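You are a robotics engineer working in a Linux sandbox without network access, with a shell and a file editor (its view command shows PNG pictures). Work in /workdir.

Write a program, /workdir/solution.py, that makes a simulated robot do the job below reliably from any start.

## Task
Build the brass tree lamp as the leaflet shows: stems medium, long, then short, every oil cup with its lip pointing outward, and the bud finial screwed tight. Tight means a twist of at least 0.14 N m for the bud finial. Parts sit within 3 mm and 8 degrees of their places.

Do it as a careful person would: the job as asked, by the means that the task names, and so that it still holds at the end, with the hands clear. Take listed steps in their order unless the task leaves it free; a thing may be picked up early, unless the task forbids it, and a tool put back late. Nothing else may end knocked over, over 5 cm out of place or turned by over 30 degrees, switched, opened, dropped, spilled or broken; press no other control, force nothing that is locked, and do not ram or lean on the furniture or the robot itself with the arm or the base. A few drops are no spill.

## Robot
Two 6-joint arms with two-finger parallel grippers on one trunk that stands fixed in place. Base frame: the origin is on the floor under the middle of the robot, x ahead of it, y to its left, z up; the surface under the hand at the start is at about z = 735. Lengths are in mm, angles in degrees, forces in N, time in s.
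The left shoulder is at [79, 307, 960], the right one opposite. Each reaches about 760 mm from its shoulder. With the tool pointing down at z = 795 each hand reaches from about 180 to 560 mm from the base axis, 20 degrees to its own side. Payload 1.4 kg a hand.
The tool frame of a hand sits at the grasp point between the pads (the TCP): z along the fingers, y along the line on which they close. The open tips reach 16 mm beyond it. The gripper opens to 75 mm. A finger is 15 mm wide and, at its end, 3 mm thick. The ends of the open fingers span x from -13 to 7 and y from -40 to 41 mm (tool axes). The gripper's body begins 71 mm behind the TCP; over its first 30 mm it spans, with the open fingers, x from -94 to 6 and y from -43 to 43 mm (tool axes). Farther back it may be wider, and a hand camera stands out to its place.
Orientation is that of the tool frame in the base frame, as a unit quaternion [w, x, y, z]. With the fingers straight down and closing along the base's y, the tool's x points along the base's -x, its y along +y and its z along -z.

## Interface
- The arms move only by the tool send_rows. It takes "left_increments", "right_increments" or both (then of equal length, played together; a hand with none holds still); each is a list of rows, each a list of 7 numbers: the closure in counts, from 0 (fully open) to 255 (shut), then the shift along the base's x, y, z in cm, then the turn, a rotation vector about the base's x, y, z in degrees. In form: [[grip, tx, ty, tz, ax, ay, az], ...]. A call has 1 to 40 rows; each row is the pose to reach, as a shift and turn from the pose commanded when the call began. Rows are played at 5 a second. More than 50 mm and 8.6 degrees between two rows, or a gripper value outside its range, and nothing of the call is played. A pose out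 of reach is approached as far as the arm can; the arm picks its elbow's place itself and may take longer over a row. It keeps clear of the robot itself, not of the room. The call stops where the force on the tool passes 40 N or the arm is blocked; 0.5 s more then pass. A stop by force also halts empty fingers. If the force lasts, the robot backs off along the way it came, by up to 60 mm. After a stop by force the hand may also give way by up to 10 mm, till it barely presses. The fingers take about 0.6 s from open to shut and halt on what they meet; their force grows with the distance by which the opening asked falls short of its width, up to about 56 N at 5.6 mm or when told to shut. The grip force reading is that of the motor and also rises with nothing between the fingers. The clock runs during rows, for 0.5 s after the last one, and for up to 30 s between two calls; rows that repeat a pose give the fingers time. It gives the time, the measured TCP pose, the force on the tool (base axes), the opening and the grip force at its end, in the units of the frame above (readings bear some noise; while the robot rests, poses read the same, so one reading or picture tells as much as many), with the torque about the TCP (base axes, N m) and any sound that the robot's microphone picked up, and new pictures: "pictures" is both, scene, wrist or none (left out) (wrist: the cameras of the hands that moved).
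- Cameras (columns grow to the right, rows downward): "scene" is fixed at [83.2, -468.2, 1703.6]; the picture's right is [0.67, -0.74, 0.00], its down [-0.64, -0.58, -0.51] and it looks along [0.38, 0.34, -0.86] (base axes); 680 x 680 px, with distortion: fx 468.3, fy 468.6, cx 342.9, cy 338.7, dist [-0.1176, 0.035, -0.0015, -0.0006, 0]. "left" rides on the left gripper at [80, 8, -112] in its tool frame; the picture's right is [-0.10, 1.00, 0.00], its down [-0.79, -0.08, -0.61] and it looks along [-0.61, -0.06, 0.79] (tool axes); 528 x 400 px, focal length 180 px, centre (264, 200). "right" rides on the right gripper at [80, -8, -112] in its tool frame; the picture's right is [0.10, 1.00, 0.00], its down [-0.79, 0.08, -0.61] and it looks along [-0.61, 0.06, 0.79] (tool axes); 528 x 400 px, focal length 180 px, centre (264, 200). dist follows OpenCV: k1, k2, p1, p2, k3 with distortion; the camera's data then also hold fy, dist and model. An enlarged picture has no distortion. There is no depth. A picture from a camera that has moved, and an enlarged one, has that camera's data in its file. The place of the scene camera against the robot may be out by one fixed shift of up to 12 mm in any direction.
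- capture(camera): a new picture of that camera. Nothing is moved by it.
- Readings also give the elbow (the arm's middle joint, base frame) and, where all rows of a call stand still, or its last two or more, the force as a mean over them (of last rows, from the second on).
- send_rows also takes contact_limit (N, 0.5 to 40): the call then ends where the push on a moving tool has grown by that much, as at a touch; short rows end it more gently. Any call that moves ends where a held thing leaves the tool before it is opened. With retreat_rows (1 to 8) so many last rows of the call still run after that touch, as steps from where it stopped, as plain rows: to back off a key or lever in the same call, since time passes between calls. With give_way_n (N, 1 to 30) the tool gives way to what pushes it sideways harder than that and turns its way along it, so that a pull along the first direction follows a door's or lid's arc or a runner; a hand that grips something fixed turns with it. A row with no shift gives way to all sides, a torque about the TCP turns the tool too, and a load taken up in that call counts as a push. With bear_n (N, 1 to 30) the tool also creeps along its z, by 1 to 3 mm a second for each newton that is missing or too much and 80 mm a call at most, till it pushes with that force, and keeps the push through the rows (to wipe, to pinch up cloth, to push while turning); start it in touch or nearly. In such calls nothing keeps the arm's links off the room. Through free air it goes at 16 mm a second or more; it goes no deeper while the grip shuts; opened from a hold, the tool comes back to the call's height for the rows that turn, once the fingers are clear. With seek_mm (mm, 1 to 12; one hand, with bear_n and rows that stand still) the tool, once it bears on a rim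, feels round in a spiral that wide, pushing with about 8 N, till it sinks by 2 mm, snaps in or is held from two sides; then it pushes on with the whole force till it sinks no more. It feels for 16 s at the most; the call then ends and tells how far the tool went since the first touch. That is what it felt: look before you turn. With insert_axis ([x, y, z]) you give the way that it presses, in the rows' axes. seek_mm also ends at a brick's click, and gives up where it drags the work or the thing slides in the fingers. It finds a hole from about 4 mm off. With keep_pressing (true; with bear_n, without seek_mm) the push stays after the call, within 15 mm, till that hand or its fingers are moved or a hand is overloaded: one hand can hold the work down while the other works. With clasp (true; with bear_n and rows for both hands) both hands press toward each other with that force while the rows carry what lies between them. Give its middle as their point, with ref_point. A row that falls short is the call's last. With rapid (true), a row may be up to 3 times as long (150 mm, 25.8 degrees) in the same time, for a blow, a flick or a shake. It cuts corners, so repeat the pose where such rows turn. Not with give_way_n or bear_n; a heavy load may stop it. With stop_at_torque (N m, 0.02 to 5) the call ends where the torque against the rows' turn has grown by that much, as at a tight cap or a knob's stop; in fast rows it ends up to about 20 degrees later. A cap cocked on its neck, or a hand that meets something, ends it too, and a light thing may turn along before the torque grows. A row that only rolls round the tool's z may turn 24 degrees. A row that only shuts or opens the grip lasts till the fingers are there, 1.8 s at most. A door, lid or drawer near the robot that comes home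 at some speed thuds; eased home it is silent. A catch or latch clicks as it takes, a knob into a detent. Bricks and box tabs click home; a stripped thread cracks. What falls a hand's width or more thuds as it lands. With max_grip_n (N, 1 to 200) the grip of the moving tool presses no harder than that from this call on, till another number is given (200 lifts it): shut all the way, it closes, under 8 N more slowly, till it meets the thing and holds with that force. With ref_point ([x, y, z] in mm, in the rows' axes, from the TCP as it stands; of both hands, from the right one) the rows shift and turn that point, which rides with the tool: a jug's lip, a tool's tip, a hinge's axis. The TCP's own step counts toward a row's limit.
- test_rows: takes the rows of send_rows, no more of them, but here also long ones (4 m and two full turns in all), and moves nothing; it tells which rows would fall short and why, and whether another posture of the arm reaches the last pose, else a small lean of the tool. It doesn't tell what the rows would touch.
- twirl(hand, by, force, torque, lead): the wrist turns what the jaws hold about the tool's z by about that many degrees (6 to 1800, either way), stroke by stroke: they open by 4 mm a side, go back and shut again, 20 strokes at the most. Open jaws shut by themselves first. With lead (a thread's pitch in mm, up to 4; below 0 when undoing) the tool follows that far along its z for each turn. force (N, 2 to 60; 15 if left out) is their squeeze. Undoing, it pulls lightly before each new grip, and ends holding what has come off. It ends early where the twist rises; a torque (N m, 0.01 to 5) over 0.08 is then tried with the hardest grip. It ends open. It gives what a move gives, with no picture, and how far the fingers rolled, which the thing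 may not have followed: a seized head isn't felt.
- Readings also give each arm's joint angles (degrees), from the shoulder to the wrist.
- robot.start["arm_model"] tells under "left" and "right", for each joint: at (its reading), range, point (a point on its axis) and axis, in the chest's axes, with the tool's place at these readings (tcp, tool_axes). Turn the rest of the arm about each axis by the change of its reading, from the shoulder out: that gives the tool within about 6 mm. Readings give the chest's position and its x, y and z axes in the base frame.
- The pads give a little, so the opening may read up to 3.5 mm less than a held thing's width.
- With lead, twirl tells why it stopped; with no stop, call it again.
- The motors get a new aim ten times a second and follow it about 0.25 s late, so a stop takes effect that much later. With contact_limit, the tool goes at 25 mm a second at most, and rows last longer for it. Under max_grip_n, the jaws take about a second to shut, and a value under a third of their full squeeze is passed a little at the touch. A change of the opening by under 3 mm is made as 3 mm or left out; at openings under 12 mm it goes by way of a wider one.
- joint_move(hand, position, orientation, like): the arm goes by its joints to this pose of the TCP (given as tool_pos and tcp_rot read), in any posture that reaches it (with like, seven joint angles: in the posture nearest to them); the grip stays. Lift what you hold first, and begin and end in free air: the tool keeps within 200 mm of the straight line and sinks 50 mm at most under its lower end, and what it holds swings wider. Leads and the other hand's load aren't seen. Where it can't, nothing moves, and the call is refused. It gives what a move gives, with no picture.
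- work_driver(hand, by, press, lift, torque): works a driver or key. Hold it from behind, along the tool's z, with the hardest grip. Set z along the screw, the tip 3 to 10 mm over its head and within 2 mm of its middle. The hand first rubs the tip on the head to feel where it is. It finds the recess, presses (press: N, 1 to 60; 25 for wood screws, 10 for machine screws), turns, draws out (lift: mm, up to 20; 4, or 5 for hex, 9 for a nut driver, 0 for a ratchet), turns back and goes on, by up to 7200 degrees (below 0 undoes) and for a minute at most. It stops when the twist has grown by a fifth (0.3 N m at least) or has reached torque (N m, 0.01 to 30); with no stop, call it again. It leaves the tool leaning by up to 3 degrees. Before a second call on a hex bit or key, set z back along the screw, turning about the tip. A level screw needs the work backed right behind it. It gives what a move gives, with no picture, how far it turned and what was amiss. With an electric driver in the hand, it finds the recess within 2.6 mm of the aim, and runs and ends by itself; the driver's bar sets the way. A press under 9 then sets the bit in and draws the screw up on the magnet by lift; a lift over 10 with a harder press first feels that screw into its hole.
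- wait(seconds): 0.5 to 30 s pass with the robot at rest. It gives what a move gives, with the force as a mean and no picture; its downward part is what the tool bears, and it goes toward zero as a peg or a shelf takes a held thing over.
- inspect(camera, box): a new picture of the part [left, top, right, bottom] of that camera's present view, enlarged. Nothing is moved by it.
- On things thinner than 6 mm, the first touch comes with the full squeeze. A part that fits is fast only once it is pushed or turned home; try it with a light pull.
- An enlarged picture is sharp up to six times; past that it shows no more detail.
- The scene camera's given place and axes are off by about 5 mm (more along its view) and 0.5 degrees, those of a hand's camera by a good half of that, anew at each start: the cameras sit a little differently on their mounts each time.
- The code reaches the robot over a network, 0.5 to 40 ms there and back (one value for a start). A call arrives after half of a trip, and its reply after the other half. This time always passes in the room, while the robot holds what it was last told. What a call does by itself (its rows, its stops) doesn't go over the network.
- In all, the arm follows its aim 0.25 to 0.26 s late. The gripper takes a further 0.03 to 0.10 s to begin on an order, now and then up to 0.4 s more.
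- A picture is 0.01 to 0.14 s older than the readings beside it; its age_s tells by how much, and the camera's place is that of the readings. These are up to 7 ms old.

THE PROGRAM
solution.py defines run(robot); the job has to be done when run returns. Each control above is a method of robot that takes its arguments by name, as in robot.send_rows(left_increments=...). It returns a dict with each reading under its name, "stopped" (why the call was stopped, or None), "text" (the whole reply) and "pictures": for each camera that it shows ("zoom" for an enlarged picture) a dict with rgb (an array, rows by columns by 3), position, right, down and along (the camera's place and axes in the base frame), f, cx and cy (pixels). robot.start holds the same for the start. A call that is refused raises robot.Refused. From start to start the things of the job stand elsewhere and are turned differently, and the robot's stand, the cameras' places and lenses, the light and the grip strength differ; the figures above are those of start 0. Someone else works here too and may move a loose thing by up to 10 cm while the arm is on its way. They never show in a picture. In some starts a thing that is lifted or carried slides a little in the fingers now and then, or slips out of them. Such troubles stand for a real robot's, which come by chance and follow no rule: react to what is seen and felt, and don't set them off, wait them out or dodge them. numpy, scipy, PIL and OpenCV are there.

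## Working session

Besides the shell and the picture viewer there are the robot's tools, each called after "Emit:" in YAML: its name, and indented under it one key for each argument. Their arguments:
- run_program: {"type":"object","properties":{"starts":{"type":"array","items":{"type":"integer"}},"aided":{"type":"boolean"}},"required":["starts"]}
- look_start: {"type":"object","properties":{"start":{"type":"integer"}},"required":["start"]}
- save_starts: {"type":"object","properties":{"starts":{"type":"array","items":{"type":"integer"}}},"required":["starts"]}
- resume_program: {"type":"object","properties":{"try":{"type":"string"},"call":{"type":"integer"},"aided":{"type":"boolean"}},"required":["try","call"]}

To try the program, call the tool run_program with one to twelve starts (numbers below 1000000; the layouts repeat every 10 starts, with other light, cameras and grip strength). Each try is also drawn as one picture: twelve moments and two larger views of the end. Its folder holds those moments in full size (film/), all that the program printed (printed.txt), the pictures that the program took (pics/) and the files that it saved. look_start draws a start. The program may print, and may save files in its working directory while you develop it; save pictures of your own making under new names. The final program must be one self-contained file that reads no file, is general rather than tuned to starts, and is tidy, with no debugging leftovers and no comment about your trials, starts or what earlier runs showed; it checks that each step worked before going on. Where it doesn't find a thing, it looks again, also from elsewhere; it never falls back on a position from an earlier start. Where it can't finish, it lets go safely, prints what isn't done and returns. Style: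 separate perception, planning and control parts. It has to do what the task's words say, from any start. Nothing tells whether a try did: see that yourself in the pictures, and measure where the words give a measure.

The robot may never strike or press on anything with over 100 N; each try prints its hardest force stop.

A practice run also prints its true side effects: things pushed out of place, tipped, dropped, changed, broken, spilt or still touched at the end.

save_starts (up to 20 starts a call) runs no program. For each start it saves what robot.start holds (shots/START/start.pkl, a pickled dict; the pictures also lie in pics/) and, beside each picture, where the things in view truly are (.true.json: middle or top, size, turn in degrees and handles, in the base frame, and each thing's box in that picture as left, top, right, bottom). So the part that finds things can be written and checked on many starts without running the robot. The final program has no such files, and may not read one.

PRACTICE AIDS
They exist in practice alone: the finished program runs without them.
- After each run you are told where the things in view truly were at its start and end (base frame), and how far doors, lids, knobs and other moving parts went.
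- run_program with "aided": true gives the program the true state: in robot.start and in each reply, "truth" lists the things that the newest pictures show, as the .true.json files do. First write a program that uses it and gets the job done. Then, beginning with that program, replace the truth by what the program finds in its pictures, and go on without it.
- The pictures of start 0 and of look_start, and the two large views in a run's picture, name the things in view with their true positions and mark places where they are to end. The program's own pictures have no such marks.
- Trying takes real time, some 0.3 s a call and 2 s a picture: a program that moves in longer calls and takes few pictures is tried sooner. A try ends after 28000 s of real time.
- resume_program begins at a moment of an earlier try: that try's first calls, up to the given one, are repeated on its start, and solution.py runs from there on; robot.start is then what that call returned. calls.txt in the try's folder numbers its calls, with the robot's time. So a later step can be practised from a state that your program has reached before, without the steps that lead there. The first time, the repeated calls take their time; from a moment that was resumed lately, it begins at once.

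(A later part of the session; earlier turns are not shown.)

Emit:
run_program:
  starts: [70,71,72,73,74,75,78,79]
  aided: true

```text
start 70: the program ran to its end; ended at 1205 s after 827 calls; force stops 0; side effects: none; picture: runs/023_start70/film.png
truly, at the start (base frame, mm): medium lamp stem middle [669.0, -376.0, 757.0], turned -153.0 degrees; four-armed crown middle [520.0, 140.0, 759.0], turned -90.0 degrees; brass oil cup middle [391.0, 344.0, 760.0], turned 2.0 degrees; brass oil cup middle [487.0, 366.0, 760.0], turned 100.0 degrees; brass oil cup middle [561.0, 360.0, 760.0], turned 110.0 degrees; brass oil cup middle [390.0, 212.0, 760.0], turned 175.0 degrees; long lamp stem middle [637.0, -515.0, 750.0], turned 88.0 degrees; three-armed crown middle [428.0, -476.0, 759.0], turned -12.0 degrees; brass oil cup middle [360.0, 303.0, 751.0], turned 46.0 degrees; brass oil cup middle [486.0, 275.0, 760.0], turned -110.0 degrees; brass oil cup middle [563.0, 272.0, 760.0], turned -30.0 degrees; short lamp stem middle [551.0, -473.0, 761.0], turned -163.0 degrees; bud finial middle [672.0, -294.0, 748.0], turned -57.0 degrees; green school t-shirt middle [423.0, 561.0, 769.0], its own corners (two of the hem, then the upper outer ends) [[436.0, 528.0, 745.0], [440.0, 554.0, 740.0], [508.0, 619.0, 740.0], [321.0, 534.0, 740.0]], the middle of its top edge [405.0, 605.0, 741.0], 22% lying open; washing basket middle [420.0, 555.0, 780.0], turned 0.0 degrees; lamp foot middle [478.0, -260.0, 863.0], turned -90.0 degrees
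truly, at the end (base frame, mm): medium lamp stem middle [478.0, -260.0, 809.0], turned -160.0 degrees; four-armed crown middle [477.0, -261.0, 843.0], turned 180.0 degrees; brass oil cup middle [540.0, -260.0, 932.0], turned -1.0 degrees; brass oil cup middle [416.0, -322.0, 848.0], turned -135.0 degrees; brass oil cup middle [448.0, -207.0, 932.0], turned 119.0 degrees; brass oil cup middle [538.0, -200.0, 848.0], turned 45.0 degrees; long lamp stem middle [477.0, -261.0, 885.0], turned -97.0 degrees; three-armed crown middle [471.0, -248.0, 927.0], turned 30.0 degrees; brass oil cup middle [448.0, -314.0, 932.0], turned -119.0 degrees; brass oil cup middle [416.0, -199.0, 848.0], turned 135.0 degrees; brass oil cup middle [538.0, -321.0, 848.0], turned -47.0 degrees; short lamp stem middle [477.0, -260.0, 953.0], turned -141.0 degrees; bud finial middle [478.0, -260.0, 993.0], turned -40.0 degrees; green school t-shirt middle [423.0, 561.0, 769.0], its own corners (two of the hem, then the upper outer ends) [[436.0, 528.0, 745.0], [440.0, 554.0, 740.0], [508.0, 619.0, 740.0], [321.0, 534.0, 740.0]], the middle of its top edge [405.0, 605.0, 741.0], 22% lying open; washing basket middle [420.0, 555.0, 780.0], turned 0.0 degrees; lamp parts board middle [488.0, 230.0, 741.0], turned -90.0 degrees
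The lamp is built and the finial is tight.

start 71: the program ran to its end; ended at 1120 s after 804 calls; force stops 0; side effects: none; picture: runs/023_start71/film.png
truly, at the start (base frame, mm): medium lamp stem middle [626.0, -260.0, 757.0], turned 176.0 degrees; four-armed crown middle [499.0, 242.0, 759.0], turned -90.0 degrees; brass oil cup middle [396.0, 462.0, 760.0], turned 60.0 degrees; brass oil cup middle [467.0, 468.0, 760.0], turned 100.0 degrees; brass oil cup middle [541.0, 463.0, 760.0], turned 110.0 degrees; brass oil cup middle [378.0, 207.0, 760.0], turned 30.0 degrees; long lamp stem middle [516.0, -315.0, 777.0], turned 2.0 degrees; three-armed crown middle [405.0, -378.0, 759.0], turned -77.0 degrees; brass oil cup middle [381.0, 315.0, 760.0], turned 158.0 degrees; brass oil cup middle [378.0, 381.0, 760.0], turned 0.0 degrees; brass oil cup middle [542.0, 374.0, 760.0], turned -30.0 degrees; short lamp stem middle [558.0, -461.0, 751.0], turned -176.0 degrees; bud finial middle [588.0, -143.0, 760.0], turned -126.0 degrees; lamp foot middle [478.0, -160.0, 863.0], turned -90.0 degrees; lamp work board middle [488.0, -230.0, 747.0], turned -90.0 degrees; washing basket middle [420.0, 655.0, 780.0], turned 0.0 degrees
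truly, at the end (base frame, mm): medium lamp stem middle [477.0, -159.0, 809.0], turned 174.0 degrees; four-armed crown middle [477.0, -159.0, 843.0], turned 178.0 degrees; brass oil cup middle [539.0, -160.0, 932.0], turned -1.0 degrees; brass oil cup middle [445.0, -106.0, 932.0], turned 119.0 degrees; brass oil cup middle [446.0, -214.0, 932.0], turned -120.0 degrees; brass oil cup middle [541.0, -101.0, 848.0], turned 46.0 degrees; long lamp stem middle [476.0, -159.0, 885.0], turned -43.0 degrees; three-armed crown middle [470.0, -148.0, 927.0], turned 30.0 degrees; brass oil cup middle [420.0, -96.0, 848.0], turned 133.0 degrees; brass oil cup middle [536.0, -223.0, 848.0], turned -47.0 degrees; brass oil cup middle [414.0, -218.0, 848.0], turned -138.0 degrees; short lamp stem middle [477.0, -159.0, 953.0], turned 112.0 degrees; bud finial middle [477.0, -159.0, 993.0], turned -122.0 degrees; lamp parts board middle [467.0, 332.0, 741.0], turned -90.0 degrees; leaflet middle [662.0, 307.0, 882.0], turned -90.0 degrees; lamp work board middle [488.0, -230.0, 747.0], turned -90.0 degrees
Setback in fitting the medium stem: the spot for the medium stem is not free
The lamp is built and the finial is tight.

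start 72: the program ran to its end; ended at 1192 s after 852 calls; force stops 0; side effects: none; picture: runs/023_start72/film.png
truly, at the start (base frame, mm): medium lamp stem middle [627.0, -308.0, 757.0], turned -52.0 degrees; four-armed crown middle [520.0, 90.0, 759.0], turned -90.0 degrees; brass oil cup middle [356.0, 339.0, 747.0], turned 55.0 degrees; brass oil cup middle [445.0, 304.0, 760.0], turned 176.0 degrees; brass oil cup middle [561.0, 310.0, 760.0], turned 110.0 degrees; brass oil cup middle [390.0, 46.0, 760.0], turned -81.0 degrees; long lamp stem middle [493.0, -492.0, 777.0], turned -43.0 degrees; three-armed crown middle [369.0, -536.0, 759.0], turned 159.0 degrees; brass oil cup middle [414.0, 219.0, 760.0], turned -80.0 degrees; brass oil cup middle [486.0, 225.0, 760.0], turned -110.0 degrees; brass oil cup middle [563.0, 222.0, 760.0], turned -30.0 degrees; short lamp stem middle [641.0, -552.0, 751.0], turned -99.0 degrees; bud finial middle [668.0, -220.0, 748.0], turned -67.0 degrees; green school t-shirt middle [423.0, 511.0, 769.0], its own corners (two of the hem, then the upper outer ends) [[436.0, 478.0, 745.0], [440.0, 504.0, 740.0], [508.0, 569.0, 740.0], [321.0, 484.0, 740.0]], the middle of its top edge [405.0, 555.0, 741.0], 22% lying open; washing basket middle [420.0, 505.0, 780.0], turned 0.0 degrees; lamp foot middle [478.0, -310.0, 863.0], turned -90.0 degrees
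truly, at the end (base frame, mm): medium lamp stem middle [477.0, -310.0, 809.0], turned -7.0 degrees; four-armed crown middle [477.0, -310.0, 843.0], turned 179.0 degrees; brass oil cup middle [448.0, -256.0, 932.0], turned 118.0 degrees; brass oil cup middle [538.0, -250.0, 848.0], turned 45.0 degrees; brass oil cup middle [445.0, -363.0, 932.0], turned -121.0 degrees; brass oil cup middle [536.0, -371.0, 848.0], turned -48.0 degrees; long lamp stem middle [477.0, -310.0, 885.0], turned -89.0 degrees; three-armed crown middle [470.0, -322.0, 927.0], turned 149.0 degrees; brass oil cup middle [416.0, -371.0, 848.0], turned -135.0 degrees; brass oil cup middle [539.0, -311.0, 932.0], turned 0.0 degrees; brass oil cup middle [418.0, -250.0, 848.0], turned 134.0 degrees; short lamp stem middle [477.0, -310.0, 953.0], turned -118.0 degrees; bud finial middle [478.0, -310.0, 993.0], turned -50.0 degrees; green school t-shirt middle [423.0, 511.0, 769.0], its own corners (two of the hem, then the upper outer ends) [[436.0, 478.0, 745.0], [440.0, 504.0, 740.0], [508.0, 569.0, 740.0], [321.0, 484.0, 740.0]], the middle of its top edge [405.0, 555.0, 741.0], 22% lying open; washing basket middle [420.0, 505.0, 780.0], turned 0.0 degrees; lamp foot middle [478.0, -310.0, 863.0], turned -91.0 degrees
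Setback in setting a cup on the four-armed crown: the oil cup is not under the hand
Setback in setting a cup on the three-armed crown: the oil cup is not where it was
Setback in setting a cup on the three-armed crown: the oil cup is not where it was
The lamp is built and the finial is tight.

start 73: the program ran to its end; ended at 1114 s after 765 calls; force stops 0; side effects: none; picture: runs/023_start73/film.png
truly, at the start (base frame, mm): medium lamp stem middle [622.0, -316.0, 757.0], turned 39.0 degrees; four-armed crown middle [520.0, 90.0, 759.0], turned -90.0 degrees; brass oil cup middle [370.0, 315.0, 760.0], turned -172.0 degrees; brass oil cup middle [455.0, 308.0, 760.0], turned 136.0 degrees; brass oil cup middle [561.0, 310.0, 760.0], turned 110.0 degrees; brass oil cup middle [389.0, 61.0, 760.0], turned 163.0 degrees; long lamp stem middle [592.0, -483.0, 777.0], turned 171.0 degrees; three-armed crown middle [461.0, -531.0, 759.0], turned -69.0 degrees; brass oil cup middle [349.0, 203.0, 747.0], turned -76.0 degrees; brass oil cup middle [469.0, 209.0, 760.0], turned 148.0 degrees; brass oil cup middle [563.0, 222.0, 760.0], turned -30.0 degrees; short lamp stem middle [573.0, -540.0, 761.0], turned -90.0 degrees; bud finial middle [573.0, -220.0, 773.0], turned -90.0 degrees; lamp foot middle [478.0, -310.0, 863.0], turned -90.0 degrees; green school t-shirt middle [423.0, 511.0, 769.0], its own corners (two of the hem, then the upper outer ends) [[436.0, 478.0, 745.0], [440.0, 504.0, 740.0], [508.0, 569.0, 740.0], [321.0, 484.0, 740.0]], the middle of its top edge [405.0, 555.0, 741.0], 22% lying open; washing basket middle [420.0, 505.0, 780.0], turned 0.0 degrees
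truly, at the end (base frame, mm): medium lamp stem middle [482.0, -310.0, 809.0], turned 102.0 degrees; four-armed crown middle [482.0, -310.0, 843.0], turned 180.0 degrees; brass oil cup middle [543.0, -310.0, 932.0], turned 0.0 degrees; brass oil cup middle [421.0, -371.0, 848.0], turned -135.0 degrees; brass oil cup middle [451.0, -257.0, 932.0], turned 120.0 degrees; brass oil cup middle [542.0, -370.0, 848.0], turned -45.0 degrees; long lamp stem middle [482.0, -310.0, 885.0], turned -164.0 degrees; three-armed crown middle [496.0, -310.0, 927.0], turned -90.0 degrees; brass oil cup middle [451.0, -363.0, 932.0], turned -120.0 degrees; brass oil cup middle [542.0, -249.0, 848.0], turned 47.0 degrees; brass oil cup middle [422.0, -250.0, 848.0], turned 135.0 degrees; short lamp stem middle [482.0, -310.0, 953.0], turned -56.0 degrees; bud finial middle [483.0, -310.0, 993.0], turned 51.0 degrees; green school t-shirt middle [423.0, 511.0, 769.0], its own corners (two of the hem, then the upper outer ends) [[436.0, 478.0, 745.0], [440.0, 504.0, 740.0], [508.0, 569.0, 740.0], [321.0, 484.0, 740.0]], the middle of its top edge [405.0, 555.0, 741.0], 22% lying open; washing basket middle [420.0, 505.0, 780.0], turned 0.0 degrees; lamp foot middle [483.0, -310.0, 863.0], turned -91.0 degrees
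Setback in fitting the three-armed crown: the three-armed crown is not under the hand
The lamp is built and the finial is tight.

start 74: the program ran to its end; ended at 1288 s after 898 calls; force stops 0; side effects: none; picture: runs/023_start74/film.png
truly, at the start (base frame, mm): medium lamp stem middle [637.0, -380.0, 757.0], turned -36.0 degrees; four-armed crown middle [452.0, 62.0, 759.0], turned 97.0 degrees; brass oil cup middle [352.0, 372.0, 747.0], turned -95.0 degrees; brass oil cup middle [487.0, 366.0, 760.0], turned 100.0 degrees; brass oil cup middle [561.0, 360.0, 760.0], turned 110.0 degrees; brass oil cup middle [380.0, 196.0, 760.0], turned 120.0 degrees; long lamp stem middle [560.0, -467.0, 777.0], turned 139.0 degrees; three-armed crown middle [407.0, -448.0, 759.0], turned -179.0 degrees; brass oil cup middle [343.0, 275.0, 747.0], turned 168.0 degrees; brass oil cup middle [486.0, 275.0, 760.0], turned -110.0 degrees; brass oil cup middle [563.0, 272.0, 760.0], turned -30.0 degrees; short lamp stem middle [547.0, -548.0, 751.0], turned 167.0 degrees; bud finial middle [625.0, -298.0, 748.0], turned 122.0 degrees; green school t-shirt middle [423.0, 561.0, 769.0], its own corners (two of the hem, then the upper outer ends) [[436.0, 528.0, 745.0], [440.0, 554.0, 740.0], [508.0, 619.0, 740.0], [321.0, 534.0, 740.0]], the middle of its top edge [405.0, 605.0, 741.0], 22% lying open; washing basket middle [420.0, 555.0, 780.0], turned 0.0 degrees; lamp foot middle [478.0, -260.0, 863.0], turned -90.0 degrees
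truly, at the end (base frame, mm): medium lamp stem middle [481.0, -260.0, 809.0], turned -41.0 degrees; four-armed crown middle [481.0, -260.0, 843.0], turned 91.0 degrees; brass oil cup middle [449.0, -314.0, 932.0], turned -120.0 degrees; brass oil cup middle [420.0, -201.0, 848.0], turned 135.0 degrees; brass oil cup middle [543.0, -261.0, 932.0], turned -1.0 degrees; brass oil cup middle [451.0, -206.0, 932.0], turned 119.0 degrees; long lamp stem middle [481.0, -260.0, 885.0], turned 179.0 degrees; three-armed crown middle [495.0, -261.0, 927.0], turned -91.0 degrees; brass oil cup middle [420.0, -321.0, 848.0], turned -134.0 degrees; brass oil cup middle [541.0, -320.0, 848.0], turned -46.0 degrees; brass oil cup middle [541.0, -199.0, 848.0], turned 44.0 degrees; short lamp stem middle [481.0, -260.0, 953.0], turned 152.0 degrees; bud finial middle [482.0, -260.0, 993.0], turned -19.0 degrees; green school t-shirt middle [423.0, 561.0, 769.0], its own corners (two of the hem, then the upper outer ends) [[436.0, 528.0, 745.0], [440.0, 554.0, 740.0], [508.0, 619.0, 740.0], [321.0, 534.0, 740.0]], the middle of its top edge [405.0, 605.0, 741.0], 22% lying open; washing basket middle [420.0, 555.0, 780.0], turned 0.0 degrees; lamp work board middle [488.0, -330.0, 747.0], turned -90.0 degrees
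Setback in finding the parts: the right camera does not see its board well
Setback in setting a cup on the four-armed crown: the oil cup needs another grasp
Setback in setting a cup on the four-armed crown: the oil cup slipped out of the fingers
Setback in setting a cup on the four-armed crown: the oil cup is not under the hand
Setback in setting a cup on the four-armed crown: the oil cup slipped out of the fingers
Setback in setting a cup on the four-armed crown: the oil cup needs another grasp
The lamp is built and the finial is tight.

start 75: the program ran to its end; ended at 1203 s after 865 calls; force stops 0; side effects: none; picture: runs/023_start75/film.png
truly, at the start (base frame, mm): medium lamp stem middle [624.0, -253.0, 757.0], turned 11.0 degrees; four-armed crown middle [520.0, 190.0, 759.0], turned -90.0 degrees; brass oil cup middle [416.0, 410.0, 760.0], turned 60.0 degrees; brass oil cup middle [487.0, 416.0, 760.0], turned 100.0 degrees; brass oil cup middle [561.0, 410.0, 760.0], turned 110.0 degrees; brass oil cup middle [385.0, 154.0, 760.0], turned 43.0 degrees; long lamp stem middle [343.0, -342.0, 750.0], turned -89.0 degrees; three-armed crown middle [482.0, -438.0, 759.0], turned 121.0 degrees; brass oil cup middle [352.0, 319.0, 747.0], turned -95.0 degrees; brass oil cup middle [459.0, 307.0, 760.0], turned 160.0 degrees; brass oil cup middle [563.0, 322.0, 760.0], turned -30.0 degrees; short lamp stem middle [640.0, -457.0, 751.0], turned -78.0 degrees; bud finial middle [586.0, -154.0, 760.0], turned 170.0 degrees; lamp foot middle [478.0, -210.0, 863.0], turned -90.0 degrees; lamp work board middle [488.0, -280.0, 747.0], turned -90.0 degrees; green school t-shirt middle [423.0, 611.0, 769.0], its own corners (two of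 the hem, then the upper outer ends) [[436.0, 578.0, 745.0], [440.0, 604.0, 740.0], [508.0, 669.0, 740.0], [321.0, 584.0, 740.0]], the middle of its top edge [405.0, 655.0, 741.0], 22% lying open
truly, at the end (base frame, mm): medium lamp stem middle [478.0, -210.0, 809.0], turned -72.0 degrees; four-armed crown middle [479.0, -211.0, 843.0], turned -88.0 degrees; brass oil cup middle [539.0, -208.0, 932.0], turned 0.0 degrees; brass oil cup middle [419.0, -273.0, 848.0], turned -132.0 degrees; brass oil cup middle [450.0, -264.0, 932.0], turned -119.0 degrees; brass oil cup middle [537.0, -149.0, 848.0], turned 46.0 degrees; long lamp stem middle [478.0, -210.0, 885.0], turned -100.0 degrees; three-armed crown middle [472.0, -222.0, 927.0], turned 151.0 degrees; brass oil cup middle [447.0, -157.0, 932.0], turned 121.0 degrees; brass oil cup middle [416.0, -152.0, 848.0], turned 136.0 degrees; brass oil cup middle [540.0, -269.0, 848.0], turned -45.0 degrees; short lamp stem middle [478.0, -210.0, 953.0], turned 146.0 degrees; bud finial middle [479.0, -210.0, 993.0], turned -32.0 degrees; lamp parts board middle [488.0, 280.0, 741.0], turned -90.0 degrees; green school t-shirt middle [423.0, 611.0, 769.0], its own corners (two of the hem, then the upper outer ends) [[436.0, 578.0, 745.0], [440.0, 604.0, 740.0], [508.0, 669.0, 740.0], [321.0, 584.0, 740.0]], the middle of its top edge [405.0, 655.0, 741.0], 22% lying open; washing basket middle [420.0, 605.0, 780.0], turned 0.0 degrees
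Setback in fitting the medium stem: the medium stem slipped out of the fingers
Setback in fitting the four-armed crown: the four-armed crown needs another grasp
Setback in setting a cup on the four-armed crown: the oil cup is not under the hand
Setback in setting a cup on the three-armed crown: the oil cup slipped out of the fingers
The lamp is built and the finial is tight.

start 78: the program ran to its end; ended at 1175 s after 840 calls; force stops 0; side effects: none; picture: runs/023_start78/film.png
truly, at the start (base frame, mm): medium lamp stem middle [646.0, -233.0, 753.0], turned 91.0 degrees; four-armed crown middle [516.0, 241.0, 759.0], turned -87.0 degrees; brass oil cup middle [401.0, 456.0, 760.0], turned 63.0 degrees; brass oil cup middle [472.0, 465.0, 760.0], turned 103.0 degrees; brass oil cup middle [546.0, 463.0, 760.0], turned 113.0 degrees; brass oil cup middle [380.0, 192.0, 760.0], turned 157.0 degrees; long lamp stem middle [482.0, -424.0, 777.0], turned 86.0 degrees; three-armed crown middle [451.0, -323.0, 759.0], turned -180.0 degrees; brass oil cup middle [380.0, 330.0, 760.0], turned 51.0 degrees; brass oil cup middle [475.0, 374.0, 760.0], turned -107.0 degrees; brass oil cup middle [552.0, 375.0, 760.0], turned -27.0 degrees; short lamp stem middle [573.0, -390.0, 761.0], turned -90.0 degrees; bud finial middle [654.0, -175.0, 748.0], turned -111.0 degrees; green school t-shirt middle [423.0, 661.0, 769.0], its own corners (two of the hem, then the upper outer ends) [[436.0, 628.0, 745.0], [440.0, 654.0, 740.0], [508.0, 719.0, 740.0], [321.0, 634.0, 740.0]], the middle of its top edge [405.0, 705.0, 741.0], 22% lying open; washing basket middle [420.0, 655.0, 780.0], turned 0.0 degrees; lamp parts board middle [480.0, 329.0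, 741.0], turned -87.0 degrees
truly, at the end (base frame, mm): medium lamp stem middle [478.0, -160.0, 809.0], turned 38.0 degrees; four-armed crown middle [478.0, -161.0, 843.0], turned -88.0 degrees; brass oil cup middle [539.0, -161.0, 932.0], turned 0.0 degrees; brass oil cup middle [447.0, -106.0, 932.0], turned 119.0 degrees; brass oil cup middle [446.0, -215.0, 932.0], turned -120.0 degrees; brass oil cup middle [538.0, -98.0, 848.0], turned 46.0 degrees; long lamp stem middle [478.0, -161.0, 885.0], turned 110.0 degrees; three-armed crown middle [471.0, -173.0, 927.0], turned 149.0 degrees; brass oil cup middle [540.0, -219.0, 848.0], turned -47.0 degrees; brass oil cup middle [419.0, -224.0, 848.0], turned -133.0 degrees; brass oil cup middle [416.0, -102.0, 848.0], turned 137.0 degrees; short lamp stem middle [478.0, -161.0, 953.0], turned -42.0 degrees; bud finial middle [479.0, -161.0, 993.0], turned 55.0 degrees; lamp parts board middle [480.0, 329.0, 741.0], turned -87.0 degrees; leaflet middle [670.0, 321.0, 882.0], turned -89.0 degrees; lamp work board middle [488.0, -230.0, 747.0], turned -90.0 degrees
Setback in fitting the four-armed crown: the four-armed crown needs another grasp
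The lamp is built and the finial is tight.

start 79: the program ran to its end; ended at 1106 s after 771 calls; force stops 0; side effects: none; picture: runs/023_start79/film.png
truly, at the start (base frame, mm): medium lamp stem middle [592.0, -255.0, 769.0], turned 125.0 degrees; four-armed crown middle [520.0, 140.0, 759.0], turned -90.0 degrees; brass oil cup middle [416.0, 360.0, 760.0], turned 60.0 degrees; brass oil cup middle [487.0, 366.0, 760.0], turned 100.0 degrees; brass oil cup middle [561.0, 360.0, 760.0], turned 110.0 degrees; brass oil cup middle [391.0, 161.0, 760.0], turned -54.0 degrees; long lamp stem middle [563.0, -398.0, 777.0], turned -7.0 degrees; three-armed crown middle [413.0, -466.0, 759.0], turned 105.0 degrees; brass oil cup middle [351.0, 256.0, 747.0], turned -110.0 degrees; brass oil cup middle [486.0, 275.0, 760.0], turned -110.0 degrees; brass oil cup middle [563.0, 272.0, 760.0], turned -30.0 degrees; short lamp stem middle [594.0, -514.0, 761.0], turned -29.0 degrees; bud finial middle [655.0, -313.0, 748.0], turned 156.0 degrees; lamp foot middle [478.0, -260.0, 863.0], turned -90.0 degrees; lamp work board middle [488.0, -330.0, 747.0], turned -90.0 degrees; lamp parts board middle [488.0, 230.0, 741.0], turned -90.0 degrees
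truly, at the end (base frame, mm): medium lamp stem middle [477.0, -261.0, 809.0], turned 174.0 degrees; four-armed crown middle [477.0, -261.0, 843.0], turned -178.0 degrees; brass oil cup middle [539.0, -262.0, 932.0], turned -1.0 degrees; brass oil cup middle [416.0, -202.0, 848.0], turned 136.0 degrees; brass oil cup middle [447.0, -207.0, 932.0], turned 119.0 degrees; brass oil cup middle [536.0, -199.0, 848.0], turned 47.0 degrees; long lamp stem middle [477.0, -261.0, 885.0], turned -64.0 degrees; three-armed crown middle [470.0, -273.0, 927.0], turned 150.0 degrees; brass oil cup middle [446.0, -314.0, 932.0], turned -120.0 degrees; brass oil cup middle [418.0, -323.0, 848.0], turned -133.0 degrees; brass oil cup middle [539.0, -319.0, 848.0], turned -46.0 degrees; short lamp stem middle [477.0, -261.0, 953.0], turned -65.0 degrees; bud finial middle [478.0, -261.0, 993.0], turned -13.0 degrees; green school t-shirt middle [423.0, 561.0, 769.0], its own corners (two of the hem, then the upper outer ends) [[436.0, 528.0, 745.0], [440.0, 554.0, 740.0], [508.0, 619.0, 740.0], [321.0, 534.0, 740.0]], the middle of its top edge [405.0, 605.0, 741.0], 22% lying open; washing basket middle [420.0, 555.0, 780.0], turned 0.0 degrees; lamp foot middle [478.0, -261.0, 863.0], turned -90.0 degrees
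Setback in fitting the short stem: the short stem slipped out of the fingers
The lamp is built and the finial is tight.
```

```bash
cd /workdir; ls runs | tail -30; wc -l dev/src/*
```

```text
018_start34
018_start36
018_start38
019_start42
019_start43
019_start45
019_start47
019_start48
019_start49
020_start50
020_start51
020_start53
020_start55
020_start56
020_start59
021_start53
022_start53
022_start59
022_start62
022_start64
022_start66
022_start67
023_start70
023_start71
023_start72
023_start73
023_start74
023_start75
023_start78
023_start79
   197 dev/src/a_geometry.py
   211 dev/src/b_models.py
   590 dev/src/c_vision.py
   512 dev/src/d_planning.py
   168 dev/src/e_control.py
   308 dev/src/f_job.py
   596 dev/src/g_build.py
    80 dev/src/y_debug.py
  2662 total
```

```bash
cd /workdir; for d in runs/023*; do echo $d; grep -c "" $d/log.txt 2>/dev/null; grep -n "CRASH\|Setback" $d/log.txt $d/printed.txt 2>/dev/null | head -20; done
```

```text
runs/023_start70
433
runs/023_start71
425
runs/023_start71/printed.txt:1:Setback in fitting the medium stem: the spot for the medium stem is not free
runs/023_start72
465
runs/023_start72/printed.txt:1:Setback in setting a cup on the four-armed crown: the oil cup is not under the hand
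runs/023_start72/printed.txt:2:Setback in setting a cup on the three-armed crown: the oil cup is not where it was
runs/023_start72/printed.txt:3:Setback in setting a cup on the three-armed crown: the oil cup is not where it was
runs/023_start73
414
runs/023_start73/printed.txt:1:Setback in fitting the three-armed crown: the three-armed crown is not under the hand
runs/023_start74
477
runs/023_start74/printed.txt:1:Setback in finding the parts: the right camera does not see its board well
runs/023_start74/printed.txt:2:Setback in setting a cup on the four-armed crown: the oil cup needs another grasp
runs/023_start74/printed.txt:3:Setback in setting a cup on the four-armed crown: the oil cup slipped out of the fingers
runs/023_start74/printed.txt:4:Setback in setting a cup on the four-armed crown: the oil cup is not under the hand
runs/023_start74/printed.txt:5:Setback in setting a cup on the four-armed crown: the oil cup slipped out of the fingers
runs/023_start74/printed.txt:6:Setback in setting a cup on the four-armed crown: the oil cup needs another grasp
runs/023_start75
469
runs/023_start75/printed.txt:1:Setback in fitting the medium stem: the medium stem slipped out of the fingers
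runs/023_start75/printed.txt:2:Setback in fitting the four-armed crown: the four-armed crown needs another grasp
runs/023_start75/printed.txt:3:Setback in setting a cup on the four-armed crown: the oil cup is not under the hand
runs/023_start75/printed.txt:4:Setback in setting a cup on the three-armed crown: the oil cup slipped out of the fingers
runs/023_start78
450
runs/023_start78/printed.txt:1:Setback in fitting the four-armed crown: the four-armed crown needs another grasp
runs/023_start79
410
runs/023_start79/printed.txt:1:Setback in fitting the short stem: the short stem slipped out of the fingers
```

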